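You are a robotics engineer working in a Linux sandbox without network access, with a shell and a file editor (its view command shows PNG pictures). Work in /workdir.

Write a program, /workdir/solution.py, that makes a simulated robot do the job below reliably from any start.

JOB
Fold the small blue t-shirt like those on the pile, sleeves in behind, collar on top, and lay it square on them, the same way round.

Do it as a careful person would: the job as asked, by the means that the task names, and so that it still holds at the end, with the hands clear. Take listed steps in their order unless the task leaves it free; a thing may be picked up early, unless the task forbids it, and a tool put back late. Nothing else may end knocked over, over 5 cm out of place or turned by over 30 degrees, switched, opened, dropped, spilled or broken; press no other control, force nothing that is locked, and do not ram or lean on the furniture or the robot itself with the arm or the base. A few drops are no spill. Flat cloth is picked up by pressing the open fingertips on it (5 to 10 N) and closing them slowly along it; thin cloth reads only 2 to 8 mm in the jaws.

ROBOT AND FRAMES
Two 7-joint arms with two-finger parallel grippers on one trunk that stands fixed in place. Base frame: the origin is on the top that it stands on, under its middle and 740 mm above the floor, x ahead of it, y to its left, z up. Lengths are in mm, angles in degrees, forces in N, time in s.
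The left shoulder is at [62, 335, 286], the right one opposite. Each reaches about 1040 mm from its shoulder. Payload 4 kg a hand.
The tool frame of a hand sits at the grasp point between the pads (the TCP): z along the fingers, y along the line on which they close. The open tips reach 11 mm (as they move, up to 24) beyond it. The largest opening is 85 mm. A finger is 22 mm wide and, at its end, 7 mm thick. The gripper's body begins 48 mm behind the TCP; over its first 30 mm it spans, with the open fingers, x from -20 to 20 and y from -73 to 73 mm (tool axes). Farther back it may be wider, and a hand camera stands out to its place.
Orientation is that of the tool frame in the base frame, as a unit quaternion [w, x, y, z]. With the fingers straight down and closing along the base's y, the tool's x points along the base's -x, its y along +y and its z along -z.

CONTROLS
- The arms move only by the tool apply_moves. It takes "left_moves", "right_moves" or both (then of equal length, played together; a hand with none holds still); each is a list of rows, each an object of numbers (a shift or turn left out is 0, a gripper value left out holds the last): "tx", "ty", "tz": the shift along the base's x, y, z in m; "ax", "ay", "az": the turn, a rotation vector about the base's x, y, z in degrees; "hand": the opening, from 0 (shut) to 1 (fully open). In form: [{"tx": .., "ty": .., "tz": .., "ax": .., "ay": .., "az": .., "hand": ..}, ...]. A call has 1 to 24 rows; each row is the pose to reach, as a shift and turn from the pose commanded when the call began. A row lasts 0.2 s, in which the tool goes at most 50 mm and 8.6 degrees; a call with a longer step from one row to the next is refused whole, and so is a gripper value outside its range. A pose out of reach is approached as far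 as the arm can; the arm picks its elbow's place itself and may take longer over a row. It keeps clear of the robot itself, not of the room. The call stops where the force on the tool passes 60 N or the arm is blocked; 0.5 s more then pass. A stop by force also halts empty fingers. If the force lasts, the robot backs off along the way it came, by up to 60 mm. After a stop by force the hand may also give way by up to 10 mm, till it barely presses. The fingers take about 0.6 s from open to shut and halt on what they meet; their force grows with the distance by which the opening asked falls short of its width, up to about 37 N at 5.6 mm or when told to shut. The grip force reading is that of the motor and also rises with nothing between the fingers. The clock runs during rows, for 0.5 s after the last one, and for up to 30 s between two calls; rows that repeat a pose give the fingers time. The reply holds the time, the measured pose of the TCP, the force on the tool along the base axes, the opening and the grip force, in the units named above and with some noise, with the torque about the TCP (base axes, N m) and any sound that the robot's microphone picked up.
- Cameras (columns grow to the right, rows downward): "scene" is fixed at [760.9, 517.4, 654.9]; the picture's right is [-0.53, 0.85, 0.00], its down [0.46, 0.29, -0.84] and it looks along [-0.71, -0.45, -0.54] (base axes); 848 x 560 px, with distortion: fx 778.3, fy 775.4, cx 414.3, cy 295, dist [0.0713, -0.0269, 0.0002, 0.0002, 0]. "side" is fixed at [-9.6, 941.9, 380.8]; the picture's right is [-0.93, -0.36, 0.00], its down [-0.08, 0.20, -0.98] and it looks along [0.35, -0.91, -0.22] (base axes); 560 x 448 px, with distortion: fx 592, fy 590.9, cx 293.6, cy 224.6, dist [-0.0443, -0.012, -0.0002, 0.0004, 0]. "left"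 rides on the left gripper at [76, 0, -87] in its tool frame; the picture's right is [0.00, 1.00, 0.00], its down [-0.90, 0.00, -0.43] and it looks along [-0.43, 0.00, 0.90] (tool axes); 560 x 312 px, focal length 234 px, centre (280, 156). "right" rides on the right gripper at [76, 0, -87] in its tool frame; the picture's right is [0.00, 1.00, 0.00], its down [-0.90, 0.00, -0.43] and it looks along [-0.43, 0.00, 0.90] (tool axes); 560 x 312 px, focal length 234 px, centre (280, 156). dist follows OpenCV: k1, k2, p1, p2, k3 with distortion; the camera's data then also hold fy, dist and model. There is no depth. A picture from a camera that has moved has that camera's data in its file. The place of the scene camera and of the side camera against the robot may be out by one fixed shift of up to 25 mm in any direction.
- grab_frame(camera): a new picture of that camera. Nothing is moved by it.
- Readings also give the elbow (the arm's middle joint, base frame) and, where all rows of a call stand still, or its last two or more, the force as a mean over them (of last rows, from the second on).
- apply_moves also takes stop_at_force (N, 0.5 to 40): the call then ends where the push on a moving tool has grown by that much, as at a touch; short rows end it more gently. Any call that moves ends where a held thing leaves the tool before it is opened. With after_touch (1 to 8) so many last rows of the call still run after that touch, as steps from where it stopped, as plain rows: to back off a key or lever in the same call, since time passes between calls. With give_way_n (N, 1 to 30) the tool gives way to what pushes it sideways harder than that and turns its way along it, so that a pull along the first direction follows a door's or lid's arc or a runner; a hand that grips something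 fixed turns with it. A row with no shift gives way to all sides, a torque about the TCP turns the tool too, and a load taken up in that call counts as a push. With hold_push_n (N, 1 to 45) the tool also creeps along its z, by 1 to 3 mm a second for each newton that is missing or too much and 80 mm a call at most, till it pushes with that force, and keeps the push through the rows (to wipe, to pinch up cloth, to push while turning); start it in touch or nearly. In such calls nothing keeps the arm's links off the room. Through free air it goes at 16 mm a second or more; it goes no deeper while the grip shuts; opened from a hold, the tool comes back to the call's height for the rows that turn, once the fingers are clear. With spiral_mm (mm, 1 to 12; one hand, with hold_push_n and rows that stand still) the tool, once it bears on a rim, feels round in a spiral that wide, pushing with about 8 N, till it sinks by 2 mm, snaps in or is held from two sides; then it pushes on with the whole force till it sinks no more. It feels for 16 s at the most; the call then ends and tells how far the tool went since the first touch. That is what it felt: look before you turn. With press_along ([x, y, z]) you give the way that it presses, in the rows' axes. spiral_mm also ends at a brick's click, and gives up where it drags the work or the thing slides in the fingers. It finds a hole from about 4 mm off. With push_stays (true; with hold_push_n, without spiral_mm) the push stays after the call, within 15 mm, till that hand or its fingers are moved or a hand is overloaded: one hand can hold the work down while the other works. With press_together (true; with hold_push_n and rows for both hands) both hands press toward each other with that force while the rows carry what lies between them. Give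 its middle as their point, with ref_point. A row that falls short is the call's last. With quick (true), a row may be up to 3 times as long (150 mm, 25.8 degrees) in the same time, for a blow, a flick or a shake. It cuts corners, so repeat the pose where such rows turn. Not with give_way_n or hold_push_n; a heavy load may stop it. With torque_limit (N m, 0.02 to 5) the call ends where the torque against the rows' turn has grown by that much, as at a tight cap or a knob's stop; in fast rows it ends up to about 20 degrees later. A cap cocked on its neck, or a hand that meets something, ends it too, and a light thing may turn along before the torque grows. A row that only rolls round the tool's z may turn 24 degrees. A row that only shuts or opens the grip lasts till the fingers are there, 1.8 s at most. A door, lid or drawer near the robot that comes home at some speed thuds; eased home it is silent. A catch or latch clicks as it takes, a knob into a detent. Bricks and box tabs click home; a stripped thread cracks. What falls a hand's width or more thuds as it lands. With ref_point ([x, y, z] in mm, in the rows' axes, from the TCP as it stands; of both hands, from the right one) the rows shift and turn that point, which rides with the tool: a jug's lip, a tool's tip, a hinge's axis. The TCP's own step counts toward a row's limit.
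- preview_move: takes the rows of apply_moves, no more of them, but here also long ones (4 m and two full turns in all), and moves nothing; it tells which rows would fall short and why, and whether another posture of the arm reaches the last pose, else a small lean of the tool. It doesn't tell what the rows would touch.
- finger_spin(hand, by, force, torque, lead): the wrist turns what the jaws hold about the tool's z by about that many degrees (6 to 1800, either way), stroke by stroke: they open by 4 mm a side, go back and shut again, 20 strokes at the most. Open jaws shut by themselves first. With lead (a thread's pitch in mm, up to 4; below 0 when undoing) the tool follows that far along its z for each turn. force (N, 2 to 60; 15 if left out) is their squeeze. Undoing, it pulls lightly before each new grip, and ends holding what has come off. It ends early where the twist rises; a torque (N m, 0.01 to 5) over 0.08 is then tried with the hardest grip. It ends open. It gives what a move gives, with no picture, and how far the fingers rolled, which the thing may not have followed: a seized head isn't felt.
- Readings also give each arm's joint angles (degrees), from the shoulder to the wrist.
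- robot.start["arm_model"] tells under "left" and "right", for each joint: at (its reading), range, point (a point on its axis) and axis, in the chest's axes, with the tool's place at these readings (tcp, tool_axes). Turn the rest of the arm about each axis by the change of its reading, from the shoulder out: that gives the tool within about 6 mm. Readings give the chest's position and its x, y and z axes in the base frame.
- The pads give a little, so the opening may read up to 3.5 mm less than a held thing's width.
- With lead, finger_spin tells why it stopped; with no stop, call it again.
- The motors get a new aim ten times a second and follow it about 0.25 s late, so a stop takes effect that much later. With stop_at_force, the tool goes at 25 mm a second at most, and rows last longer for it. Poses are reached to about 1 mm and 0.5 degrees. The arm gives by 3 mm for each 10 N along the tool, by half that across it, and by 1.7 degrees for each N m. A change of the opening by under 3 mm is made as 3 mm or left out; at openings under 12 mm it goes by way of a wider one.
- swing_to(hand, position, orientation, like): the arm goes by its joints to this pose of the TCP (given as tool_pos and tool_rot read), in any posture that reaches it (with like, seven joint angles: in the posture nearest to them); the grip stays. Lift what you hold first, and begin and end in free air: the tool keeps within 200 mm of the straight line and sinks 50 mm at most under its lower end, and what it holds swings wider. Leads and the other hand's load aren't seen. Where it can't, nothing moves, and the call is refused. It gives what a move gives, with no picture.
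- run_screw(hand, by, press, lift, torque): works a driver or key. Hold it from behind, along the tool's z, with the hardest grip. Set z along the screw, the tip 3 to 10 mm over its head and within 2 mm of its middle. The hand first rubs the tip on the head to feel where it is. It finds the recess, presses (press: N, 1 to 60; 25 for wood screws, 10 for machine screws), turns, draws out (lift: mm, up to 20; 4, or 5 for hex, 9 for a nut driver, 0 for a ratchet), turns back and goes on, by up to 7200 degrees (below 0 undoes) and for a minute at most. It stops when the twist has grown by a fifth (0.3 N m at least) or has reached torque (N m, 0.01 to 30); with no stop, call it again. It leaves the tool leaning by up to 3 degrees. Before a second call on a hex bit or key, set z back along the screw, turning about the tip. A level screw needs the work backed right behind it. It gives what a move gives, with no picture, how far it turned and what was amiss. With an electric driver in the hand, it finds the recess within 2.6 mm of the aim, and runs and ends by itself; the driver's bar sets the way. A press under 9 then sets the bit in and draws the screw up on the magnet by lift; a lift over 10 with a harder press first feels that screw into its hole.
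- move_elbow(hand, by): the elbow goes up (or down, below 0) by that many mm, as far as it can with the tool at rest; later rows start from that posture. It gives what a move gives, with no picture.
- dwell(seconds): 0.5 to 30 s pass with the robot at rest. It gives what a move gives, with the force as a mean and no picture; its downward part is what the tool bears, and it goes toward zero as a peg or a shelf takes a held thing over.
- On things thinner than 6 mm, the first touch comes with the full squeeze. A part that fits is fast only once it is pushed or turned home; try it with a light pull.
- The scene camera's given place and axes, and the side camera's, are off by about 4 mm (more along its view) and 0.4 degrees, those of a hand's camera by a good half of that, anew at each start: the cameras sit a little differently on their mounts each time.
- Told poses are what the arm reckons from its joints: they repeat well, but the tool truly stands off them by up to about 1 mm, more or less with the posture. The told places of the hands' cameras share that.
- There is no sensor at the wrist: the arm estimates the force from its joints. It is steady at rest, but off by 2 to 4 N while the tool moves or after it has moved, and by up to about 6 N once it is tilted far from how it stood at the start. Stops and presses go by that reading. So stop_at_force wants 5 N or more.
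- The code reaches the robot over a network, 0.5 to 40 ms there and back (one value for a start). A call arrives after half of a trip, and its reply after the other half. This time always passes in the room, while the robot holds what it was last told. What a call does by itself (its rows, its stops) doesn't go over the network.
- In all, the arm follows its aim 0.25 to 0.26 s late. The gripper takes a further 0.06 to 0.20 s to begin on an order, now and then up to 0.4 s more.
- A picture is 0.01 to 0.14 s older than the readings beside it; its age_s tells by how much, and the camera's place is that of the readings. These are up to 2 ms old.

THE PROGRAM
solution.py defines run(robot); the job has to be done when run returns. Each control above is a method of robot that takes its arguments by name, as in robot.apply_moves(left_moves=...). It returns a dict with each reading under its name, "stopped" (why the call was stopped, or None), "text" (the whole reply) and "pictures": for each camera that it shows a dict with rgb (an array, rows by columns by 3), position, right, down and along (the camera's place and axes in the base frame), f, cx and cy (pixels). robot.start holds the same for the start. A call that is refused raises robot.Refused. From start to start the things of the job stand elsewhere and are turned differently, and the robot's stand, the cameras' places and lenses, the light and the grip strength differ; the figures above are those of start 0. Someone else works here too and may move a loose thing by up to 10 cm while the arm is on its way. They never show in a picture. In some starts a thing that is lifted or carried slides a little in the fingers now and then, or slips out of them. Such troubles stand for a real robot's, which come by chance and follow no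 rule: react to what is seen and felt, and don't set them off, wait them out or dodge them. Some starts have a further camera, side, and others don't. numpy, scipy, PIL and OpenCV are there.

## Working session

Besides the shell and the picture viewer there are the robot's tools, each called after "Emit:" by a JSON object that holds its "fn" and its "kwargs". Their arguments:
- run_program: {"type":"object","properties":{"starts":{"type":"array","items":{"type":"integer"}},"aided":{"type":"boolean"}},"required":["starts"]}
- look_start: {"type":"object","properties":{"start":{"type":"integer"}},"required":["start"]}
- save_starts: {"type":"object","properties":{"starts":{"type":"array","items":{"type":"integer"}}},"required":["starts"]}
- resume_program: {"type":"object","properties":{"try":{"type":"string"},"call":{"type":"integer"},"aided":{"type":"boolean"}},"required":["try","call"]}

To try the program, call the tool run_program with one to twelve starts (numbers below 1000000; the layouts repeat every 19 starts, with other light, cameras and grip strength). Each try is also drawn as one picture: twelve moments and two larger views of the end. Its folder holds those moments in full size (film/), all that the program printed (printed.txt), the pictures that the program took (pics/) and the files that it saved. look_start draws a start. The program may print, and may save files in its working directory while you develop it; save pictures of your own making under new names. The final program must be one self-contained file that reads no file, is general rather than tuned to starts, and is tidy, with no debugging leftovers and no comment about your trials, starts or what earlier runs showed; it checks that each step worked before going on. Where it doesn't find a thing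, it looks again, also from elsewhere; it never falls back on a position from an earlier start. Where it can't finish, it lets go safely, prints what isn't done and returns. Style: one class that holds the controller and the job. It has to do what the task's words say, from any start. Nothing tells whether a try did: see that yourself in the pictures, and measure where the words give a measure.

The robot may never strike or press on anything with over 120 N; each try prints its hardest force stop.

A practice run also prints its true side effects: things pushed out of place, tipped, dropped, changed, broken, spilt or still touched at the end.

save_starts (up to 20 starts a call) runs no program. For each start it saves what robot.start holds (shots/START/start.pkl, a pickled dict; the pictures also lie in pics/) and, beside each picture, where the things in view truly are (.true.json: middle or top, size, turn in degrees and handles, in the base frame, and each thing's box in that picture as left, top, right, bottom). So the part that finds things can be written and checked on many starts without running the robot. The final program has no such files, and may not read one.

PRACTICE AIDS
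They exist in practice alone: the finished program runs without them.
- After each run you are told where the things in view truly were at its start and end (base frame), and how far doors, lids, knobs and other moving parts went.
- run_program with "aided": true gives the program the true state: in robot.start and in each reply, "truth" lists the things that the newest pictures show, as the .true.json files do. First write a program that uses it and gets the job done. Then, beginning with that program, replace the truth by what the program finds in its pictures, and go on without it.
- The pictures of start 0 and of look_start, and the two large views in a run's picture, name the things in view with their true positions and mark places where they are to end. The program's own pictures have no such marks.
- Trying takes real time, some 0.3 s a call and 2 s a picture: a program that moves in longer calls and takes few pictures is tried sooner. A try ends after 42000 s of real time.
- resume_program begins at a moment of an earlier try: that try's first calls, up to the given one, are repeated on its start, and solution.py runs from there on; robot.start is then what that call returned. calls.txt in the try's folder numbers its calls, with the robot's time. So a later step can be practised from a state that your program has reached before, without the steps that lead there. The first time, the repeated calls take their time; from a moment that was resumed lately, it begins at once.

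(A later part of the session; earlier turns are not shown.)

```bash
cd /workdir/dev; cat src/6_fold.py src/7_pile.py src/9_job.py
```

```text
    # ------------------------------------------------------------------ folding

    @staticmethod
    def trimmed(low, high, start=0.):
        """The outline of the shirt's body between two lines along it, from a line across it up to the collar."""
        shape = np.clip(BODY, [low, start], [high, LENGTH])
        shape[2:, 1] = np.interp(shape[2:, 0], *BODY[:1:-1].T)
        return shape

    def lying_as(self, shape, angle, slack=1.):
        """The shirt's frame if it lies face up in that shape, roughly along a heading; else None."""
        def sleeveless(across, along):
            return (abs(across) < 130) | (along < ARMPIT - 30)

        frame, edge = self.locate(shape, angle, sleeveless), self.edge(shape, sleeveless)
        folded = np.isin(edge[:, 0], shape[:2, 0]) & (abs(edge[:, 0]) < HALF_WIDTH) | (edge[:, 1] == shape[0, 1]) & (shape[0, 1] > 0)
        wrong = abs(self.misfit(edge, frame)) / np.where(folded, 16, 11) / slack
        motif = within(self.grid[self.motif].mean(0), frame) - [0, MOTIF] if self.face_up() else np.full(2, np.inf)
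        self.mark(placed(shape, frame), (0, 255, 255), line=True); log('  lying', frame, 'wrong', np.percentile(wrong, 90), wrong.max(), 'motif', np.clip(motif, -999, 999), self.misfit(edge, frame)[::4] if np.median(wrong) < .5 else '')  # dev
        return frame if np.percentile(wrong, 90) < 1 and wrong.max() < 1.8 and norm(motif) < 18 * slack else None

    def tuck_under(self, places, outward, flap, pull):
        """Pinches up a ridge at both ends of a fold line, lifts it till the flap beyond it hangs free, and lays
        the shirt down again over that flap, drawn outward by pull."""
        opening = 32
        taut = places + np.outer(SIDES, 4 * unit(heading(places[0] - places[1])))
        keys = [(-opening / 2 - 4, 14), (-.45 * flap, .5 * flap), (-.92 * flap, flap + 8), (-.72 * flap, flap - 8),
                (-.45 * flap, .55 * flap), (-22, 40), (pull, 8)]
        route = [np.c_[taut + shift * unit(outward), [z, z]] for shift, z in keys]
        grips = [(place, outward + 180, (-8, 8)) for place in places]
        return self.workable(places).all() and self.carry(grips, [(0, route)], opening, opening, -min(self.misses, 2), 35)

    def tuck_side(self, frame, side):
        """Folds one side in behind, with its sleeve."""
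        places = self.span(*placed([[side * (self.width / 2 - 27), -30], [side * (self.width / 2 - 32), LENGTH + 30]], frame), 9)
        outward = frame[2] - 90 * side
        return self.tuck_under(places, outward, 150, FAR_X - 3 - places[:, 0].max() if unit(outward)[0] > 0 else 21)

    def tuck_hem(self, frame):
        """Folds the hem in behind, so far that the pinch for the last fold will hold it too."""
        line = (LENGTH - self.length) / 2 + 32
        return self.tuck_under(self.span(*placed([[-self.width, line], [self.width, line]], frame), 12), frame[2] + 180, line + 2, 10)

    def fold(self, frame):
        """Folds the flat shirt and lays it on the pile. Tells whether all steps worked."""
        half, outer = self.width / 2 - 14, 1 if unit(frame[2])[1] > 0 else -1
        shapes = [BODY, self.trimmed(*sorted((outer * half, -outer * HALF_WIDTH))), self.trimmed(-half, half),
                  self.trimmed(-half, half, (LENGTH - self.length) / 2 + 30)]
        steps = [lambda: self.tuck_side(frame, outer), lambda: self.tuck_side(frame, -outer),
                 lambda: self.tuck_hem(frame), lambda: self.lay_on_pile(frame)]
        stage = 0
        for _ in range(len(steps) + 3):
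            done = steps[stage]()
            self.mark([], text=f'fold{stage}'); log('OP fold', stage, done)  # dev
            if done and stage == len(steps) - 1:
                return True
            self.look(8)
            for stage in range(min(stage + 1, len(steps) - 1), stage - 1, -1):
                found = self.lying_as(shapes[stage], frame[2], 1.5)
                if found is not None:
                    frame = found
                    break
            else:
                return False
        return False

    # ------------------------------------------------------------------ the pile

    def view_pile(self, middle):
        """Two pictures from above the pile, taken by the nearer hand."""
        k, pictures = int(middle[1] < 0), []
        for aside in (-60, 60):
            goal = PARK.copy()
            goal[k] = np.r_[middle + [5, SIDES[k] * aside], 330, VIEW[k, 3:]]
            self.travel(goal)
            pictures.append(self.picture(k))
        return pictures

    def map_pile(self, pictures, height):
        """Maps the pile's top shirt and the motif on it."""
        red = self.mosaic(pictures, 'red', self.grid, height)
        top = ndimage.binary_fill_holes(self.patch(red, .18, .12))
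        return top, ndimage.binary_erosion(top, iterations=5) & (red < .15)

    def level(self, pictures, place):
        """The height at which two pictures agree best on what lies round a place."""
        def agreement(height):
            shades = [self.sample(picture, 'shade', places, height) for picture in pictures]
            first, second = ((shade - ndimage.gaussian_filter(shade, 5)).ravel() for shade in shades)
            return first @ second / (norm(first) * norm(second) + 1e-9)

        places = place + np.stack(np.indices((80, 70)), -1) * 2. - [80, 70]
        return max(range(150), key=agreement)

    def pile_sightings(self):
        """Rough places of the pile: where it last was, then where views of both ends of the table show it."""
        if self.pile is not None:
            yield self.pile[:2]
        for x, y, z in ((220, 500, 360), (120, 600, 420), (330, 400, 460)):
            self.travel(np.array([[x, side * y, z, 0, 0, 0, 85.] for side in SIDES]))
            top = self.map_pile([self.picture(k) for k in (0, 1)], 40)[0]
            if top.any():
                yield self.grid[top].mean(0)

    def find_pile(self):
        """Measures the pile: the frame of its middle, which points to its collar, its size and its height."""
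        for place in self.pile_sightings():
            pictures = self.view_pile(place)
            height = self.level(pictures, place)
            top, motif = self.map_pile(pictures, height - 4)
            if motif.sum() < 40:
                continue
            edge = self.outline(top)
            middle, _, angle = cv2.minAreaRect(edge.astype(np.float32))
            angle += 90 * np.round(wrap(heading(middle - self.grid[motif].mean(0)) - angle) / 90)
            width, length = np.ptp(within(edge, np.r_[middle, angle]), axis=0) + [7, 10]
            log('PILE', np.array(middle), angle, height, width, length)  # dev
            if 150 < width < 240 and 190 < length < 280 and 5 < height < 145:
                self.pile, self.pile_height, self.width, self.length = np.r_[middle, angle], height + PRINT_DEPTH, width, length
                return
        raise RuntimeError('the pile is not to be seen')

    def push_pile(self, place):
        """Pushes the pile lengthwise to a place, with the open fingers."""
        k, way = int(self.pile[1] < 0), within(place, self.pile)[1]
        behind, path = self.pile[2] + 180 * (way > 0), np.array([PARK] * 5)
        out = heading(self.pile[:2] + self.length / 2 * unit(behind) - SHOULDERS[k, :2])
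        for pair, (gap, z) in zip(path, ((38, 160), (38, 5), (11 - abs(way), 5), (38 - abs(way), 8), (38 - abs(way), 160))):
            spot = self.pile[:2] + (self.length / 2 + gap) * unit(behind)
            pair[k] = np.r_[spot, z - 14, out + wrap(behind - out), max(gap / 6 - 12, -26) * unit(behind), 85]
            pair[k] = self.touching(self.leaned(pair)[1][k], z)
        self.travel(self.changed(path[0], [k], up=140))
        if not (self.go(path[:1]) and self.go(path[1:3], 20) and self.go(path[3:], 45)):
            self.let_go()
        self.pile = np.r_[placed([0, way], self.pile), self.pile[2]]

    def fetch_pile(self):
        """Measures the pile anew, and pushes it forward where it stands too far back for both hands."""
        for _ in range(3):
            self.find_pile()
            lack = max([COLLAR_X, FOLD_X] - placed(np.outer(SIDES, [0, self.length / 2]), self.pile)[:, 0])
            if lack < 0:
                return
            if self.pile_home is None:
                self.pile_home = self.pile[:2]
            self.push_pile(self.pile[:2] + [lack + 25, 0])
        raise RuntimeError('the pile is out of reach')

    def put_pile_back(self):
        """Returns a pile that was pushed forward to its own place."""
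        if self.pile_home is None:
            return
        self.push_pile(self.pile_home)
        pictures = self.view_pile(self.pile_home)
        self.map_cloth(pictures, self.pile_height)
        top = (self.cloth | self.map_pile(pictures, self.pile_height)[0]) & (self.off_pile(self.grid) < 100)
        log('BACK', self.grid[top].mean(0), self.pile_home)  # dev
        if not top.any() or norm(self.grid[top].mean(0) - self.pile_home) > 40:
            raise RuntimeError('the pile is not back in its place')

    def lay_on_pile(self, frame):
        """Lifts the shirt at its last fold, so that the hem's part falls in behind, and lays it on the pile, collar first."""
        self.fetch_pile()
        line, hang, top = LENGTH - self.length + 8, self.length - 45, self.pile_height
        places = self.span(*placed([[side * (23 - self.width / 2), line] for side in SIDES], frame), 13)
        middle, angle, distance = places.mean(0), heading(places[0] - places[1]), norm(places[0] - places[1]) + 6
        end, high = angle + wrap(self.pile[2] - frame[2]), top + hang + 40
        routes = []
        for short in (0, 5, 10, 16, 24, 40, 120, 140):
            def over(along):
                return placed([0, self.length / 2 - 13 - along], self.pile) + short * np.sign(unit(self.pile[2])[0]) * unit(self.pile[2])

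            keys = [[*middle + along * unit(frame[2]), z, angle] for along, z in ((0, 0), (20, 14), (60, 110), (100, 200), (100, high))]
            keys += [[290, np.clip(self.pile[1], -120, 120), high, angle], [290, np.clip(self.pile[1], -250, 250), high, end],
                     [max(over(0)[0], 270), over(0)[1], high, end], [*over(2), high, end], [*over(2), high - 5, end]]
            keys += [[*over(along), top + z, end] for along, z in
                     ((2, hang + 15), (15, hang - 22), (hang / 2 - 14, hang / 2 - 8), (hang - 68, 38), (hang - 10, 26))]
            routes.append((short, self.swept(*[key + [distance] for key in keys])))
        grips = [(place, frame[2], (-8, 8)) for place in places]
        return self.carry(grips, routes, 22, 56, -min(self.misses, 2), 45)

    def look_on_pile(self):
        """Maps the shirt from above the pile. Tells whether it lies there face up and covers the pile."""
        self.map_cloth(self.view_pile(self.pile[:2]), self.pile_height + 12)
        self.snap(self.pile_height + 12)  # dev
        uncovered = self.map_pile(self.pictures, self.pile_height)[0].any()
        return self.face_up() and not uncovered and self.off_pile(self.grid[self.cloth]).max() < 40

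    def neat(self):
        """Tells whether the shirt on the pile is flat and square, with the pile's size and edges, and centred."""
        size, outline = np.array([self.width, self.length]), within(self.outline(self.cloth), self.pile)
        shape = self.trimmed(-self.width / 2, self.width / 2, LENGTH - self.length) - [0, LENGTH - self.length / 2]
        frame = self.fit(self.edge(shape), self.pile, [15])
        misfit = self.misfit(self.edge(shape), frame)
        beyond = np.array([outline.max(0), -outline.min(0)]) - size / 2
        motif = self.grid[self.motif].mean(0)
        self.mark(placed(shape, frame), (0, 255, 255), line=True); self.mark(placed(shape, self.pile), (0, 255, 0), line=True); log('ONPILE', within(frame[:2], self.pile), wrap(frame[2] - self.pile[2]), 'size', beyond.sum(0), 'beyond', beyond.ravel(), 'misfit', np.r_[misfit.min(), misfit.max()], 'motif', within(motif, frame), 'thick', self.level(self.pictures, motif) + PRINT_DEPTH - self.pile_height, [self.level(self.pictures, placed([u, -70], frame)) for u in (-25, 25)])  # dev
        return (abs(beyond.sum(0)).max() < 20 and -18 < beyond.min() and beyond.max() < 14 and
                -24 < misfit.min() and misfit.max() < 13 and abs(wrap(frame[2] - self.pile[2])) < 7 and
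                abs(within(motif, frame)[0]) < 20 and self.level(self.pictures, motif) + PRINT_DEPTH - self.pile_height < 54)

    def pat(self):
        """Presses the shirt gently down on the pile, place by place."""
        k, path = int(self.pile[1] < 0), []
        for spot in itertools.product((35, -25, -85), (-35, 35)):
            options = [(pose[None], np.zeros(1)) for pose in PARK]
            options[k] = self.pinches((placed(spot[::-1], self.pile), 0, (0, 0)), 0, 45, self.pile_height + 13)
            cost, pair = self.choose(options)
            if cost < UNUSABLE:
                path += [self.changed(pair, [k], up=up) for up in (55, 0, 0, 55)]
        if path:
            self.travel(self.changed(path[0], [k], up=80))
            if not self.go(path + [self.changed(path[-1], [k], up=80)], 40):
                self.let_go()

    def square_up(self):
        """Pats the shirt flat on the pile. Tells whether it lies neat then."""
        if not self.look_on_pile():
            if self.face_up(): self.neat()  # dev
            return False
        self.neat()  # dev
        self.pat()
        return self.look_on_pile() and self.neat()

    def take_off_pile(self):
        """Pinches the shirt where it lies on the pile, and draws it out along the table."""
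        self.look_on_pile()
        depth = np.where(self.off_pile(self.grid) < -30, self.depth, 0) * self.chance.uniform(.5, 1, MAP_SHAPE)
        if depth.max() < 12:
            return None
        grip = self.grid.reshape(-1, 2)[np.argmax(depth)], self.pile[2], (-45, 45)
        return self.draw_out(grip, height=self.pile_height + 7 - 4 * min(self.misses, 3), opening=60)

    # ------------------------------------------------------------------ the job

    def fold_onto_pile(self):
        if self.pile is None:
            for k in (0, 1):
                if abs(self.read(k, 'joint angles')[2]) > 60:
                    self.swing(k, self.pair[k] + [0, 0, 30, 0, 0, 0, 0])
            self.find_pile()
        while True:
            laid = self.fold(self.spread())
            log('RESULT laid', laid, self.carries)  # dev
            if laid and self.square_up():
                return
            if laid and self.carries > MOST_CARRIES - 18:
                print('Not done: the shirt lies on the pile, but not neatly.')
                return
            print('The fold did not come out neatly: beginning again.')

    def empty_hands(self):
        if self.holding() or self.pair[:, 2].min() < 100:
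            self.let_go()

    def attempt(self, step):
        """Runs a step. Tells whether it got to its end, and prints why if it did not."""
        try:
            step()
        except (RuntimeError, self.robot.Refused) as trouble:
            print(f'Not done: {trouble}.')
            log(traceback.format_exc())  # dev
            return False
        except Exception: log(traceback.format_exc()); print(traceback.format_exc()[-300:]); return False  # dev
        return True

    def work(self):
        for _ in range(4):
            ended = self.attempt(self.fold_onto_pile)
            self.attempt(self.empty_hands)
            if ended or self.carries >= MOST_CARRIES:
                break
        self.attempt(self.put_pile_back)
        self.attempt(lambda: self.travel(VIEW))


def run(robot):
    ShirtFolder(robot).work()
```

```bash
cd /workdir/dev; cat src/3_see.py src/4_carry.py
```

```text
    # ------------------------------------------------------------------ seeing

    def picture(self, k):
        """A picture of a hand's camera, with its blueness, its redness and the part not hidden by the fingers.

        The camera's colour cast is taken from the table, in the wide views with the hand open.
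        """
        reply = self.robot.grab_frame(camera=HANDS[k]); self.truth = reply.get('truth'); picture = dict(reply['pictures'][HANDS[k]])  # dev
        #> picture = dict(self.robot.grab_frame(camera=HANDS[k])['pictures'][HANDS[k]])
        colours = cv2.GaussianBlur(picture['rgb'].astype(np.float32), (0, 0), .8) + 1
        rows, columns = np.indices(colours.shape[:2])
        picture.update(free=np.float32(rows < 165), hue=colours / colours.mean(2, keepdims=True),
                       shade=np.log(picture['rgb'].astype(np.float32).sum(2) + 10))
        if self.pair[k, 6] > 80:
            aside = abs(columns - picture['cx'])
            picture['free'] = np.float32((rows < 190) | (aside < 77) & (rows < 298) | (rows < 165 + .4 * aside) & (aside > 130))
            table = (self.sample(picture, 'free', self.grid, 0) > .99) & (self.grid[..., 0] < FAR_X)
            self.casts[k] = np.median(self.sample(picture, 'hue', self.grid, 0)[table], 0)
        red, green, blue = cv2.split(colours / self.casts[k])
        picture.update(blue=(blue - red) / (blue + red + 30), red=(red - green) / (red + green + 30))
        return picture

    @staticmethod
    def sample(picture, layer, places, height):
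        """A layer of a picture at places (rows by columns by x, y) of a level plane."""
        rays = np.concatenate([places, np.full_like(places[..., :1], height)], -1) - picture['position']
        scale = picture['f'] / np.maximum(rays @ picture['along'], 1)
        columns = picture['cx'] - .5 + rays @ picture['right'] * scale
        rows = picture['cy'] - .5 + rays @ picture['down'] * scale
        return cv2.remap(picture[layer], columns.astype(np.float32), rows.astype(np.float32), cv2.INTER_LINEAR)

    def mosaic(self, pictures, layer, places, height):
        """A layer at places, each from the nearest camera that sees it. Not a number where none does."""
        values, nearest = np.full(places.shape[:2], np.nan), np.full(places.shape[:2], np.inf)
        for picture in pictures:
            distance = norm(places - picture['position'][:2]) / picture['position'][2]
            use = (self.sample(picture, 'free', places, height) > .99) & (distance < nearest)
            values[use], nearest[use] = self.sample(picture, layer, places, height)[use], distance[use]
        return values

    def patch(self, values, sure, edge):
        """The largest patch on the table whose values pass sure, out to where they fall below edge."""
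        core = ndimage.binary_opening(values > sure, iterations=2)
        labels, count = ndimage.label(ndimage.binary_dilation(core, iterations=4) & (values > edge))
        sizes = ndimage.sum(self.grid[..., 0] < FAR_X + 20, labels, np.arange(1, count + 1))
        if count == 0 or sizes.max() * MAP_STEP ** 2 < 5000:
            return np.zeros(MAP_SHAPE, bool)
        return labels == np.argmax(sizes) + 1

    def map_cloth(self, pictures, height):
        """Maps the shirt, how deep each place lies inside it, and its motif. Tells whether all of it is seen."""
        blue = self.mosaic(pictures, 'blue', self.grid, height)
        self.pictures = pictures
        self.cloth = ndimage.binary_fill_holes(self.patch(blue, .24, .18))
        inside, outside = (ndimage.distance_transform_edt(mask) for mask in (self.cloth, ~self.cloth))
        self.depth = MAP_STEP * ndimage.gaussian_filter(np.where(self.cloth, inside - .5, .5 - outside), .7)
        self.motif = (self.depth > 6) & (blue < .075)
        return self.cloth.any() and np.isnan(blue[ndimage.binary_dilation(self.cloth, iterations=2)]).sum() < 25

    def look(self, height=5.):
        """Maps the shirt from above, with more views as long as part of it is hidden."""
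        pictures = []
        for shift in ([0, 0, 0, 0, 0], [-40, 20, 90, -15, -22], [80, 230, 100, 0, -12], [40, 330, 130, 20, -22]):
            x, y, z, turn, lean = shift
            self.travel(VIEW + [[x, side * y, z, side * turn, lean, 0, 0] for side in SIDES])
            pictures += [self.picture(k) for k in (0, 1)]
            if self.map_cloth(pictures, height):
                break
        self.snap(height)  # dev
        if not self.cloth.any():
            raise RuntimeError('the blue shirt is not to be seen')

    def snap(self, height=5.):  # dev
        self.shots += 1; log('LOOK', self.shots, 'area', int(self.cloth.sum() * 4), 'motif', int(self.motif.sum() * 4), 'clock', self.reading['clock'])  # dev
        log('   truth', [str(t)[:330] for t in self.truth or [] if 'blue' in str(t)])  # dev
        G = np.stack(np.indices((400, 1000)), -1) * 1.5 + [-130, -750]  # dev
        ps = [dict(p, **{str(c): p['rgb'][..., c].astype(np.float32) for c in range(3)}) for p in self.pictures]  # dev
        self.image = np.nan_to_num(np.stack([self.mosaic(ps, str(c), G, height) for c in (2, 1, 0)], -1)).astype(np.uint8); self.mark([])  # dev
    def mark(self, points, colour=(0, 0, 255), text='', line=False):  # dev
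        P = ((np.reshape(points, (-1, 2)) - [-130, -750]) / 1.5)[:, ::-1].round().astype(np.int32)  # dev
        if line: cv2.polylines(self.image, [P], True, colour, 1)  # dev
        for p in P[:0 if line else None]: cv2.circle(self.image, tuple(map(int, p)), 4, colour, -1)  # dev
        if text: cv2.putText(self.image, text, (400, 50), 0, 1, colour, 2)  # dev
        cv2.imwrite(f'look{self.shots:02d}.jpg', self.image)  # dev
    @staticmethod
    def at(layer, places):
        """A map's values at places."""
        index = np.round((np.asarray(places) - MAP_ORIGIN) / MAP_STEP).astype(int)
        return layer[tuple(np.moveaxis(np.clip(index, 0, np.subtract(MAP_SHAPE, 1)), -1, 0))]

    @staticmethod
    def outline(mask):
        """Points 2 mm apart round a patch, counter-clockwise."""
        contours = cv2.findContours(mask.astype(np.uint8), cv2.RETR_EXTERNAL, cv2.CHAIN_APPROX_NONE)[0]
        points = max(contours, key=len)[:, 0, ::-1] * MAP_STEP + MAP_ORIGIN
        points = ndimage.gaussian_filter1d(points, 1.2, axis=0, mode='wrap')
        run = np.r_[0, np.cumsum(norm(np.diff(points, axis=0)))]
        return np.stack([np.interp(np.arange(0, run[-1], 2), run, axis) for axis in points.T], 1)

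    @staticmethod
    def sharpness(line):
        """How sharply an outline turns at each point: 1 at a square corner, below 0 in a notch."""
        return wrap(heading(np.roll(line, -12, 0) - line) - heading(line - np.roll(line, 12, 0))) / 90

    def off_pile(self, places):
        """How far places lie outside the pile's outline."""
        return (abs(within(places, self.pile)) - [self.width / 2, self.length / 2]).max(-1)

    def workable(self, places):
        """Tells for each place whether the bare table bears a pinch there."""
        return (places[..., 0] >= NEAR_X) & (places[..., 0] <= FAR_X) & (self.off_pile(places) > 40)

    def inset(self, point, depth):
        """The nearest workable place that lies so deep inside the shirt."""
        places = self.grid[self.depth >= depth]
        places = places[self.workable(places)]
        if not len(places):
            raise RuntimeError('the shirt lies out of reach')
        return places[np.argmin(norm(places - point))]

    def span(self, start, end, depth):
        """The first and the last place on a line that lie so deep inside the shirt."""
        line = np.linspace(start, end, int(norm(end - start)))
        inside = line[self.at(self.depth, line) >= depth]
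        if not len(inside):
            raise RuntimeError('the shirt is not where it was seen')
        return inside[[0, -1]]

    def still_there(self, k, height):
        """Tells whether the shirt lies under a hovering hand as the map has it."""
        places = self.pair[k, :2] + np.stack(np.indices((61, 61)), -1) * 2. - 60
        blue = self.mosaic([self.picture(k)], 'blue', places, height)
        depth = self.at(self.depth, places)
        wrong = (blue > .25) & (depth < -12) | (blue < .12) & (depth > 12) & ~self.at(self.motif, places)
        log('   hover wrong', int(wrong.sum()))  # dev
        return wrong.sum() < 250

    @staticmethod
    def edge(shape, use=None):
        """Points round a polygon, as far as use(across, along) picks them."""
        points = np.concatenate([np.linspace(a, b, int(norm(b - a) / 8) + 2)[1:-1] for a, b in zip(shape, np.roll(shape, -1, 0))])
        return points if use is None else points[use(*points.T)]

    def misfit(self, points, frame):
        """How deep points given in a frame lie inside the shirt."""
        index = (placed(points, frame) - MAP_ORIGIN) / MAP_STEP
        return ndimage.map_coordinates(self.depth, index.T, order=1, mode='nearest')

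    def fit(self, points, frame, scales=(20, 3)):
        """The frame nearby that lays the points on the shirt's outline."""
        def misfit(change):
            return self.misfit(points, frame + change / [1, 1, 3])

        for scale in scales:
            frame = frame + least_squares(misfit, np.zeros(3), loss='cauchy', f_scale=scale).x / [1, 1, 3]
        return frame

    def locate(self, shape, angle, use=None):
        """The frame of a shirt of that shape, which points roughly along a heading and may lie anywhere."""
        frame = np.r_[self.grid[self.cloth].mean(0), angle]
        frame[:2] = placed(-(shape.min(0) + shape.max(0)) / 2, frame)
        return self.fit(self.edge(shape, use), frame)

    # ------------------------------------------------------------------ pinching, carrying, letting go

    @staticmethod
    def touching(poses, height):
        """The poses, set so high that the lowest edge of the fingertips is at that height."""
        poses = np.array(poses)
        half = poses[..., 6] / 2
        along, across = (abs(np.sin(np.radians((poses[..., 4:6] * unit(poses[..., 3] + turn)).sum(-1)))) for turn in (0, 90))
        poses[..., 2] = height + 11 * along + (half + 6) * across - 57 + np.sqrt(57 ** 2 - (half - 6.2) ** 2)
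        return poses

    def pinches(self, grip, camera, opening, height):
        """Poses that pinch at a grip with both fingertips level, and their costs."""
        place, _, turns = grip
        turn, lean = (a.ravel() for a in np.meshgrid(np.unique(np.r_[np.linspace(*turns, 5), 0]), np.arange(-30, 37, 3.)))
        toward = unit(camera + turn)
        poses = np.c_[place + toward * np.clip(lean / 2, -5, 5)[:, None], 0 * turn, camera + turn,
                      toward * lean[:, None], 0 * turn + opening]
        return self.touching(poses, height), (turn / 25) ** 2 + (lean / 10) ** 2

    def plan(self, hands, grasp, cameras, route, twist):
        """The pairs that carry the grips along a route from a grasp, and the worst cost among them."""
        route = np.concatenate([grasp[None, hands, :3], route])
        turns = np.linspace(0, twist or 0, len(route))
        if len(hands) == 2:
            turns = np.unwrap(heading(route[:, 0] - route[:, 1]), period=360)
        pair, path, worst = grasp, [], 0
        for points, turn in zip(route[1:], turns[1:] - turns[0]):
            pair = pair.copy()
            out = heading(points - SHOULDERS[hands])
            wish = np.clip(cameras + turn, out - 150, out + 150)
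            fade = np.exp(-norm(points - pair[hands, :3]) / 120)[:, None]
            pair[hands] = np.c_[points, wish, pair[hands, 4:6] * fade, 0 * wish]
            cost, pair = self.leaned(pair)
            if twist is not None:
                cost += (((wish - cameras - turn) / 15) ** 2).sum()
            pair[hands, 2] = self.touching(pair[hands], points[:, 2])[:, 2]
            path.append(pair)
            worst = max(worst, cost)
            if worst > UNUSABLE:
                break
        return worst, path

    def plans(self, grips, routes, opening, height, twist):
        """All usable ways to take the grips along one of the routes, the best first."""
        found = []
        for hands in map(list, itertools.permutations((0, 1), len(grips))):
            ways = []
            for k, (place, inward, _) in zip(hands, grips):
                out = heading(place - SHOULDERS[k, :2])
                ways.append([c for c in wrap(inward) + np.arange(-450, 451, 180) if abs(c - out) < 200])
            for cameras in itertools.product(*ways):
                options = [(PARK[k][None], np.zeros(1)) for k in (0, 1)]
                for k, grip, camera in zip(hands, grips, cameras):
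                    options[k] = self.pinches(grip, camera, opening, height)
                cost, grasp = self.choose(options)
                for extra, route in routes if cost < UNUSABLE else ():
                    worst, path = self.plan(hands, grasp, np.array(cameras), np.array(route, float), twist)
                    if worst < UNUSABLE:
                        found.append((cost + worst + extra, hands, grasp, path))
        return sorted(found, key=lambda plan: self.chance.normal(plan[0], 2 * self.misses))

    @staticmethod
    def changed(pair, hands, shift=(0, 0), up=0., opening=None):
        pair = pair.copy()
        pair[hands, :2] += shift
        pair[hands, 2] += up
        if opening is not None:
            pair[hands, 6] = opening
        return pair

    def holding(self):
        return [k for k in (0, 1) if self.pair[k, 6] < 19 and .7 < self.read(k, 'width') < 25]

    def carry(self, grips, routes, stroke=36., opening=36., height=0., stride=60., twist=0.):
        """Pinches the shirt at one or two grips, takes them along the best route, and strokes the pinched cloth flat.

        A grip is a place, the heading into the cloth, and the range by which the jaws may be turned from it. A route
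        is an extra cost and a list of the fingertips' places. twist is the turn of a single hand on the way, or None
        where it does not matter. Returns None where no plan is in reach, else whether the carry ran to its end.
        """
        if self.carries >= MOST_CARRIES:
            raise RuntimeError('the shirt does not come to lie smooth')
        refusals = 0
        t = time.time(); found = self.plans(grips, routes, opening, height, twist)  # dev
        log('  carry', [np.round(g[0]).tolist() for g in grips], 'plans', [(round(float(p[0]), 1), p[1]) for p in found[:6]], 'took', time.time() - t)  # dev
        for _, hands, grasp, path in found:  # dev
        #> for _, hands, grasp, path in self.plans(grips, routes, opening, height, twist):
            hover = self.leaned(self.changed(grasp, hands, up=115))[1]
            inward = np.array([grip[1] for grip in grips])
            inward += wrap(2 * (grasp[hands, 3] + 90 - inward)) / 2
            onward = -stroke * unit(inward + path[-1][hands, 3] - grasp[hands, 3])
            opened = self.changed(path[-1], hands, 11 / stroke * onward, opening=22)
            stroked = self.leaned(self.changed(path[-1], hands, onward, opening=22))[1]
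            leave = [opened, stroked, self.changed(stroked, hands, up=35, opening=40)]
            ahead = np.clip(170 - stroked[hands, 0].min(), 0, 100) * (abs(stroked[hands, 1]).min() > 250)
            leave.append(self.leaned(self.changed(stroked, hands, (ahead, 0), up=125, opening=40))[1])
            pinch = [self.changed(grasp, hands, up=up) for up in (55, 12, 0)]
            if self.clear(self.way(self.pair, hover) + pinch + path + leave):
                self.travel(hover)
                if self.reachable(pinch[::2] + path):
                    break
                refusals += 1
                if refusals > 8:
                    return None
        else:
            return None
        self.mark([g[0] for g in grips]); self.mark(path[-1][hands, :2], (0, 255, 0))  # dev
        self.carries += 1
        self.misses += 1
        if not all(self.still_there(k, height + 5) for k in hands):
            return False
        for shift, left in ((.34, .4), (.5, 0)):
            pinch.append(self.changed(grasp, hands, shift * opening * unit(inward), opening=left * opening))
            pinch[-1][hands] = self.touching(pinch[-1][hands], height)
        if not (self.go(pinch, 65) and self.go(path[:1], stride) and self.holding() == sorted(hands)):
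            return self.let_go()
        if not self.go(path[1:] + path[-1:], stride):
            done = np.argmin([norm(pair[hands, :3] - self.pair[hands, :3]).sum() for pair in path])
            if done < len(path) / 2 or norm(self.pair[hands, :3] - path[-1][hands, :3]).max() > 90:
                self.go(list(itertools.takewhile(lambda pair: abs(pair[hands, 1]).max() > 190, path[done::-1])), stride)
                return self.let_go()
            self.go(path[done:], stride)
        self.released, self.misses = path[-1][hands, :2].mean(0), 0
        if not (self.go(leave, 50) or self.go([self.changed(self.pair, hands, up=up, opening=30) for up in (11, 50)] + leave[-1:], 50)):
            self.let_go()
        return True

    def let_go(self):
        """After a miss or a slip: lays down what is still held, well on the table, and lifts the open hands."""
        held = self.holding()
        log('  LET GO', held)  # dev
        empty = [k for k in (0, 1) if k not in held]
        self.go([self.changed(self.pair, empty, up=8, opening=40)])
        self.go([self.leaned(self.changed(self.pair, empty, up=np.maximum(0, 130 - self.pair[empty, 2])))[1]])
        if len(held) == 1 and self.pair[held[0], 2] > 100:
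            k, goal = held[0], PARK.copy()
            goal[k] = np.r_[self.pair[k, :6], 0]
            self.go(self.way(self.pair, self.leaned(goal)[1]))
            goal[k, 0], goal[k, 3] = 260, -SIDES[k] * 45
            self.go(self.way(self.pair, self.leaned(goal)[1]), 70)
            goal[k, 1:3] = goal[k, 1] - np.sign(goal[k, 1]) * min(goal[k, 2], abs(goal[k, 1]) + 180), 20
            self.go(self.way(self.pair, self.leaned(goal)[1]), 70)
        elif held:
            goal = self.changed(self.pair, held, up=np.minimum(0, 70 - self.pair[held, 2]), opening=0)
            self.go(self.way(self.pair, self.leaned(goal)[1]), 70)
        self.go([self.changed(self.pair, held, up=4, opening=50)])
        self.go([self.leaned(self.changed(self.pair, held, up=np.maximum(0, 160 - self.pair[held, 2])))[1]])
        return False
```

```bash
cd /workdir/dev; cat src/5_spread.py; cat job_once.py; cat build.py; cat ed.py; ls; ls /workdir; ls /workdir/runs 2>/dev/null | tail -3
```

```text
    # ------------------------------------------------------------------ spreading the shirt out

    @staticmethod
    def swept(*keys):
        """The places of two grips along key frames of (x, y, z of their middle, heading of the first, distance)."""
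        route = []
        for start, end in zip(np.array(keys[:-1], float), np.array(keys[1:], float)):
            count = int(max(norm((end - start)[:3]) / 118, abs(end - start)[3] / 30)) + 1
            for x, y, z, angle, distance in np.linspace(start, end, count + 1)[1:]:
                route.append([np.r_[[x, y] + sign * unit(angle) * distance / 2, z] for sign in SIDES])
        return route

    def lay_routes(self, places, distance, middle_x, face_down, toward):
        """Routes that lift the shirt by two places and lay it along the table.

        The face that looks the way the hands go comes to lie down. face_down is the heading, as the shirt lies now,
        of the face that should, and toward is the sign of y toward which the hands had better go.
        """
        middle, angle, hang = np.mean(places, 0), heading(places[0] - places[1]), 400
        routes = []
        for way, end in itertools.product(SIDES, range(-360, 361, 180)):
            if abs(end - angle) > 200:
                continue
            wrong = face_down is not None and way * unit(face_down + end - angle)[1] < 0
            keys = [[*middle, 0, angle, distance], [*middle, 40, angle, distance],
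                    [250, np.clip(middle[1], -60, 60), hang * .7, angle, distance]]
            if abs(end - angle) > 30:
                keys += [[255, 0, hang + 10, angle, distance], [255, 0, hang + 15, end, distance]]
            keys += [[middle_x + x, way * y, z, end + 5 * way, distance]
                     for x, y, z in ((38, -265, hang + 15), (38, -265, hang), (4, 120, 30), (0, 170, 6))]
            routes.append((abs(end - angle) / 45 + 40 * wrong + 15 * (way == -toward), self.swept(*keys)))
        return routes

    def draw_out(self, grip, **pinch):
        """Lifts the shirt by one grip and draws it out along the table."""
        middle, far = self.grid[self.cloth].mean(0), min(340, abs(self.pile[1]) - 180)
        over = [max(middle[0], 150), np.clip(middle[1], -170, 170)] if abs(middle[1]) < 330 else [270, middle[1]]
        routes = []
        for way in SIDES:
            keys = [[*grip[0], 0], [*grip[0], 40 + pinch['height']], [*(grip[0] + middle) / 2, 220], [*over, 480],
                    [260, -way * 190, 520], [260, way * (far - 40), 45], [260, way * far, 10]]
            routes.append((0, np.array(self.swept(*np.pad(keys, ((0, 0), (0, 2)))))[:, :1]))
        return self.carry([grip], routes, stride=80, twist=None, **pinch)

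    def lift_by_tip(self, held):
        """Draws the shirt out by the tip that lies farthest from where it was last held."""
        line = self.outline(self.cloth)
        reach = norm(line - (self.grid[self.cloth].mean(0) if held is None else held))
        tips = np.flatnonzero(reach == ndimage.maximum_filter1d(reach, 31, mode='wrap'))
        order = np.argsort(self.chance.normal(-reach[tips], 40 * self.misses))
        for i in np.r_[tips[order], np.arange(0, len(line), 30)]:
            inward = heading(line[norm(line - line[i]) < 45].mean(0) - line[i] +
                             3 * unit(heading(line[(i + 5) % len(line)] - line[i - 5]) + 90))
            done = self.draw_out((self.inset(line[i] + 14 * unit(inward), 9), inward, (-30, 30)), height=2 - min(self.misses, 3))
            if done is not None:
                return done
        return None

    def lift_by_two(self, places, middle_x, face_down=None, toward=0):
        """Lifts the shirt by two places, with the cloth taut between them, and lays it out along the table."""
        places, opening = np.array([self.inset(place, 4) for place in places]), 32
        along, distance = heading(places[1] - places[0]), norm(places[1] - places[0]) - opening + 5
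        if distance < 135:
            return None
        grips = [(places[0], along, (-28, 28)), (places[1], along + 180, (-28, 28))]
        return self.carry(grips, self.lay_routes(places, distance, middle_x, face_down, toward), 28, opening, -min(self.misses, 2))

    def stitching(self, line):
        """For each point of an outline and each distance inside it: how much darker it is there than to both sides."""
        inward = unit(heading(np.roll(line, -8, 0) - np.roll(line, 8, 0)) + 90)
        shade = self.mosaic(self.pictures, 'shade', line[:, None] + inward[:, None] * np.arange(6., 26)[:, None], 5)
        shade = ndimage.uniform_filter1d(np.nan_to_num(shade), 15, axis=0, mode='wrap')
        return np.minimum(shade[:, :-8], shade[:, 8:]) - shade[:, 4:-4]

    def find_edges(self, held):
        """Long pieces of the outline that begin at a corner, as (merit, two places, outward heading), the best first.

        A piece counts for more where it is straight, ends at a second corner or shows the hem's stitching.
        """
        line = self.outline(self.cloth)
        sharp, stitching, found = self.sharpness(line), self.stitching(line), []
        corners = np.flatnonzero((sharp > .45) & (sharp == ndimage.maximum_filter1d(sharp, 21, mode='wrap')))
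        for corner, way in itertools.product(corners, SIDES):
            index = (corner + way * np.arange(190)) % len(line)
            edge, options = line[index] - line[corner], []
            for n in np.flatnonzero(abs(norm(edge) - 265) < 60):
                along, inward = unit(heading(edge[n]) + np.array([0, 90 * way]))
                aside, second = edge[:n] @ inward, min(sharp[index[n]], 1)
                dent = (np.minimum(np.maximum.accumulate(-aside), np.maximum.accumulate(-aside[::-1])[::-1]) + aside).max()
                merit = min(sharp[corner], 1) + .6 * second + aside.min() / 70 - dent / (60 if second > .6 else 15)
                if second > .45 and np.median(stitching[index[10:n - 10]], axis=0).max() > .03:
                    merit += .6 + second
                else:
                    merit -= abs(norm(edge[n]) - 310) / 130
                if held is not None:
                    merit += .15 * (norm(line[corner] - held) < 80) - 2 * (norm(line[corner] + edge[n] / 2 - held) < 80)
                options.append((merit, [line[corner] + 12 * along, line[index[n]] - 14 * along], heading(-inward)))
            if options:
                merit, places, outward = max(options, key=lambda option: option[0])
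                found.append((merit, [self.inset(place, 8) for place in places], outward))
        return sorted(found, key=lambda option: self.chance.normal(-option[0], .2 * self.misses))

    def find_end(self, collar, held):
        """The frame in which the shirt's hem or its collar end best matches the outline, and how well (1 at best).

        The end that was last held counts for less: a lip may be turned under there.
        """
        edge = self.edge(BODY, lambda u, v: (v > 392) | (abs(v - 170) < 40) if collar else v < 150)
        inside = np.array(list(itertools.product(range(-135, 136, 15), np.arange(20, 250, 15) + 130 * collar)))
        tolerance = np.where(abs(edge[:, 0]) < HALF_WIDTH, 5 if collar else 8, 14)

        def match(frame):
            score = np.exp(-(self.misfit(edge, frame) / tolerance) ** 2).mean() - 2 * np.mean(self.misfit(inside, frame) < 0)
            if self.motif.sum() > 50:
                score -= .3 * np.clip(norm(within(self.grid[self.motif].mean(0), frame) - [0, MOTIF]) / 40 - .7, -.3, 1)
            return score - .3 * (held is not None and norm(placed([0, 400 * collar], frame) - held) < 100)

        line, frames = self.outline(self.cloth), []
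        for i in range(0, len(line), 3):
            ahead = np.roll(line, -i, 0)[:200]
            end = ahead[np.argmin(abs(norm(ahead - line[i]) - 300))]
            frame = np.r_[(line[i] + end) / 2, heading(end - line[i]) + 90]
            frames.append(np.r_[placed([0, 394], frame), frame[2] + 180] if collar else frame)
        frame = max((self.fit(edge, frame, [5]) for frame in sorted(frames, key=match)[-8:]), key=match)
        return match(frame), frame

    def lift_by_end(self, collar, frame):
        """Lifts the shirt by both shoulders or both corners of the hem, and lays it out face up, collar to the left."""
        line = within(self.outline(self.cloth), frame)
        if collar:
            places = [line[np.argmin(norm((line - [side * 140, 398]) * [2, 1]))] - [0, 6] for side in SIDES]
        else:
            places = [line[np.argmin(norm(line - [side * 230, -75]))] + [-side * 11, 3] for side in SIDES]
        return self.lift_by_two(placed(places, frame), 220, frame[2] + 180 * (self.face_up() != collar), 1 if collar else -1)

    def face_up(self):
        return self.motif.sum() * MAP_STEP ** 2 > 500

    def lifts(self, held, history, areas):
        """The ways to go on spreading the shirt, the most promising first, as (name, method, arguments).

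        Both hands are used for as long as the areas that the shirt has covered keep growing.
        """
        if np.median(self.off_pile(self.grid[self.cloth])) < 40:
            yield 'tip', self.take_off_pile, ()
            self.look()
        stalled = np.argmax(np.array(areas[::-1]) + 1500 * np.arange(len(areas)))
        hopeful = stalled < np.interp(areas[-1], [70000, 85000, 115000, 125000], [0, 2, 3, 7])
        if self.misses < 4 and (hopeful or history[-1:] == ['tip']):
            ends = [(*self.find_end(collar, held), collar) for collar in (False, True)]
            log('  ends', *[x for e in ends for x in e[:2]])  # dev
            (hem_match, hem, _), (top_match, top, _) = ends
            if min(hem_match, top_match) > .55 and abs(wrap(hem[2] - top[2])) < 15:
                whole_hem = within(hem[:2], top)[1] < 12 or history[-1:] == ['shoulders']
                order = [0, 1] if self.face_up() and whole_hem and history[-2:] != ['hem'] * 2 else [1, 0]
            else:
                order = np.argsort([-hem_match, -top_match - .1])
            edges = self.find_edges(held)
            for match, frame, collar in (ends[i] for i in order):
                if match > (.6 if edges and edges[0][0] > 1.9 else .45):
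                    yield 'shoulders' if collar else 'hem', self.lift_by_end, (collar, frame)
            for merit, places, outward in edges:
                log('  edge', merit, *places)  # dev
                if merit > .3 - .25 * (hopeful or history[-2:] == ['tip'] * 2):
                    face_down = outward + 180 * (not self.face_up()) if areas[-1] > 90000 else None
                    yield 'edge', self.lift_by_two, (places, 230, face_down)
        yield 'tip', self.lift_by_tip, (held,)

    def spread(self):
        """Works on the shirt till it lies flat and face up along the table. Returns its frame.

        The hands take it to the pile best with its collar to the left, so it is turned round where it can be.
        """
        held, history, areas, turns_left = None, [], [], 2
        while True:
            self.look()
            if self.face_up():
                frame = self.lying_as(BODY, 90 * np.sign(self.grid[self.motif].mean(0)[1] - self.grid[self.cloth].mean(0)[1]))
                if frame is not None and abs(abs(frame[2]) - 90) < 14 and (abs(placed([0, 220], frame) - [230, 0]) < [50, 100]).all():
                    if frame[2] > 0 or not turns_left:
                        return frame
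                    turns_left -= 1
            areas = areas * (history[-1:] != ['tip']) + [self.cloth.sum() * MAP_STEP ** 2]
            for name, lift, arguments in self.lifts(held, history, areas):
                done = lift(*arguments)
                if done is not None:
                    self.mark([], text=name); log('OP', name, done)  # dev
                    held = self.released if done else None
                    history.append(name)
                    break
            else:
                raise RuntimeError('no part of the shirt is in reach')


def run(robot):
    f = ShirtFolder(robot); carry, square = f.carry, f.square_up; left = [22]
    def capped(*a, **k):
        if left[0] <= 0: f.carries = MOST_CARRIES
        n = f.carries; r = carry(*a, **k); left[0] -= f.carries - n
        return r
    def once():
        left[0] = 2; r = square(); log('RESULT neat', r); return r
    f.carry, f.square_up = capped, once
    f.work()
"""build.py [final] [job file]: joins dev/src into solution.py"""
import sys,glob,re
final='final' in sys.argv
files=sorted(glob.glob('/workdir/dev/src/[0-9]_*.py'))
text=''.join(open(f).read() for f in files)
for a in sys.argv[1:]:
    if a.endswith('.py'): text+=open(a).read()
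out=[]
for l in text.split('\n'):
    if final:
        if l.rstrip().endswith('# dev'): continue
        l=l.replace('#> ','')
    elif '#> ' in l: continue
    out.append(l)
open('/workdir/solution.py','w').write('\n'.join(out)); compile('\n'.join(out),'solution.py','exec'); print(len(out),'lines')
def sub(name,*pairs):
    import glob
    p=glob.glob(f'/workdir/dev/src/{name}*')[0]; s=open(p).read()
    for a,b in zip(pairs[::2],pairs[1::2]):
        assert s.count(a)==1,(s.count(a),a); s=s.replace(a,b)
    open(p,'w').write(s)
def func(name,fn,new):
    """replace method fn (with its decorator) by new text"""
    import glob,re
    p=glob.glob(f'/workdir/dev/src/{name}*')[0]; s=open(p).read()
    m=re.search(r'(    @staticmethod\n)?    def '+fn+r'\(.*?(?=^    (?:def |@|# ---)|^def |\Z)',s,re.S|re.M); assert m,fn
    open(p,'w').write(s[:m.start()]+(new.strip('\n')+'\n\n' if new else '')+s[m.end():])
build.py
core1.py
core2.py
crop.py
data.py
e1.py
e2.py
e3.py
ed.py
el.py
ends.py
exp2.py
f2.py
fake.py
fake0.py
fl.py
geo.py
job_a.py
job_el.py
job_fold.py
job_once.py
job_pile.py
job_roll.py
job_var.py
job_x.py
kin.py
lastn.py
lastpic.py
lg.sh
lib0.py
mont.py
old_fold_A.py
onp.py
ops.py
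pick.py
piles.py
pw.py
row.py
sc.py
sheet.py
show.py
src
src_030
src_033
src_034
t1.py
t10.py
t11.py
t12.py
t13.py
t14.py
t15.py
t16.py
t17.py
t18.py
t19.py
t2.py
t20.py
t21.py
t22.py
t23.py
t3.py
t4.py
t5.py
t6.py
t7.py
t8.py
t9.py
th.py
x.sh
dev
pics
runs
shots
solution.py
start0
035_start93
035_start94
035_start97
```

```bash
cd /workdir/dev; cat t23.py; python3 t23.py 035 2>&1 | tail -20
```

```text
"""side profiles of the packets on the pile"""
from t14 import *
import re
f.mark=lambda *a,**k:0; f.snap=lambda *a:0; ims=[]
for d in sorted(glob.glob(f'/workdir/runs/{sys.argv[1]}_*'),key=lambda d:int(d.split('start')[-1])):
    T=open(d+'/log.txt').read(); calls=[l.split() for l in open(d+'/calls.txt')]
    P=sorted([p for p in glob.glob(d+'/pics/*t.json') if '/000_' not in p],key=lambda p:int(p.split('/')[-1].split('_')[0])); G=[float(w[1]) for w in calls if w[3]=='grab_frame']; assert len(P)==len(G)
    for m in re.finditer('OP fold 3 True',T):
        pl=re.findall(r'PILE (\[.*?\]) (\S+) (\d+) (\S+) (\S+)\n',T[:m.start()])[-1]; f.pile=np.r_[eval(pl[0]),float(pl[1])]; f.pile_height=int(pl[2])+9
        rest=T[m.end():].split('\nOP')[0]; clock=float(re.findall(r'clock ([\d.]+)',rest)[1]); i=max(k for k,g in enumerate(G) if g<=clock+.5)
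        ps=[pic(P[i-1]),pic(P[i])]; f.map_cloth(ps,f.pile_height+16); o=S.within(f.outline(f.cloth),f.pile)
        vs=np.arange(-100,90,12); print(d.split('start')[-1].ljust(4),*[' '.join('%3d'%(s*o[abs(o[:,1]-v)<6,0]).max() for v in vs)+' |' for s in (-1,1)])
        g=S.placed(np.stack(np.meshgrid(np.arange(-135,135,.75),np.arange(135,-135,-.75)),-1),f.pile)
        ps=[dict(p,**{str(c):p['rgb'][...,c].astype(np.float32) for c in range(3)}) for p in ps]
        im=np.nan_to_num(np.stack([f.mosaic(ps,str(c),g,f.pile_height+16) for c in (2,1,0)],-1)).astype(np.uint8); im=np.ascontiguousarray(im); cv2.putText(im,d.split('start')[-1],(3,16),0,.6,(0,0,255),2); ims.append(im)
ims+=[ims[0]*0]*(-len(ims)%6); cv2.imwrite('/workdir/pics/m.png',cv2.resize(np.vstack([np.hstack(ims[i:i+6]) for i in range(0,len(ims),6)]),None,fx=.9,fy=.9))
88    83  83  84  84  84  81  76  75  77  78  80  82  84  85  88  89 | 101 110 111 108 100  92  87  90  91  93  96  98 100 100 102 102 |
88   113 115 112 104  89  82  77  78  79  82  83  84  85  85  85  80 | 126 126 119 100  90  92  92  94  95  95  95  95  96  95  94  92 |
88    84  94  94  93  84  83  86  88  90  89  91  92  92  94  94  93 |  81  85  85  82  82  84  85  87  88  90  92  93  95  97  98  98 |
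89    91  94  94  93  93  92  92  91  92  93  95  97  99 100 101 102 |  87  87  88  88  87  87  88  90  93  93  93  92  92  93  91  87 |
90    93 109 112 111 106  98  89  87  89  91  93  96  97  99 101 100 |  95 100 100  93  94  98 100 102 104 106 108 108 109 109 108 106 |
90    91  94  91  83  79  78  79  81  82  84  86  87  88  89  89  87 |  92  97 100 100  92  92  93  94  96  96  98  98  98  98  98  97 |
91    90  90  91  91  92  91  86  87  88  88  90  92  95  96  96  96 |  85  90  90  87  89  89  90  92  95  95  97  98  98  99 101 103 |
92    82  84  87  88  86  75  76  76  78  77  79  84  91  95  96  94 |  90  91  94  94  91  93  95  98 100 102 102 102 103 103 103 102 |
93    86  89  89  91  90  78  71  72  73  74  77  79  80  82  84  86 |  94  94  92  92  92  93  93  95  97  98 100 100 101 100  99  97 |
94    99 101 102 100  99 102 102 103 104 105 105 105 104 104 103 100 |  92  90  87  84  84  86  87  87  90  90  90  93  93  94  93  88 |
97    95  96  95  94  93  93  93  93  93  93  94  94  96  96  96  93 |  76  75  75  75  76  78  80  84  86  89  89  90  91  93  93  93 |
97    81  81  74  75  72  72  72  74  75  76  78  78  80  80  79  77 |  90  89  87  86  84  86  86  85  87  87  85  86  87  87  86  86 |
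100   83  82  83  84  85  83  84  85  86  89  90  92  94  95  96  95 | 104 109 109 104  89  87  87  88  89  89  91  91  91  91  88  88 |
100   94  93  93  93  92  92  92  92  93  93  95  98  99  99  98  95 |  81  81  80  78  79  82  86  88  90  91  91  90  89  87  83  81 |
109   87  87  87  87  86  83  74  71  69  70  72  73  73  73  72  69 |  88  99  99  97  93  90  92  94  95  98 100 102 105 107 109 111 |
109   95  99  99  96  86  86  88  89  91  92  93  95  96  98 100 100 |  93  95  96  94  81  75  76  76  77  77  80  83  82  82  81  79 |
116   84  84  86  87  87  87  87  88  89  90  91  92  93  94  95  95 |  88  97  97  90  86  88  90  92  92  92  93  94  96  97  96  95 |
119   94  94  91  92  92  86  81  83  85  85  88  90  91  92  91  91 | 101  97  93  88  85  86  89  89  90  92  92  92  94  94  94  93 |
```

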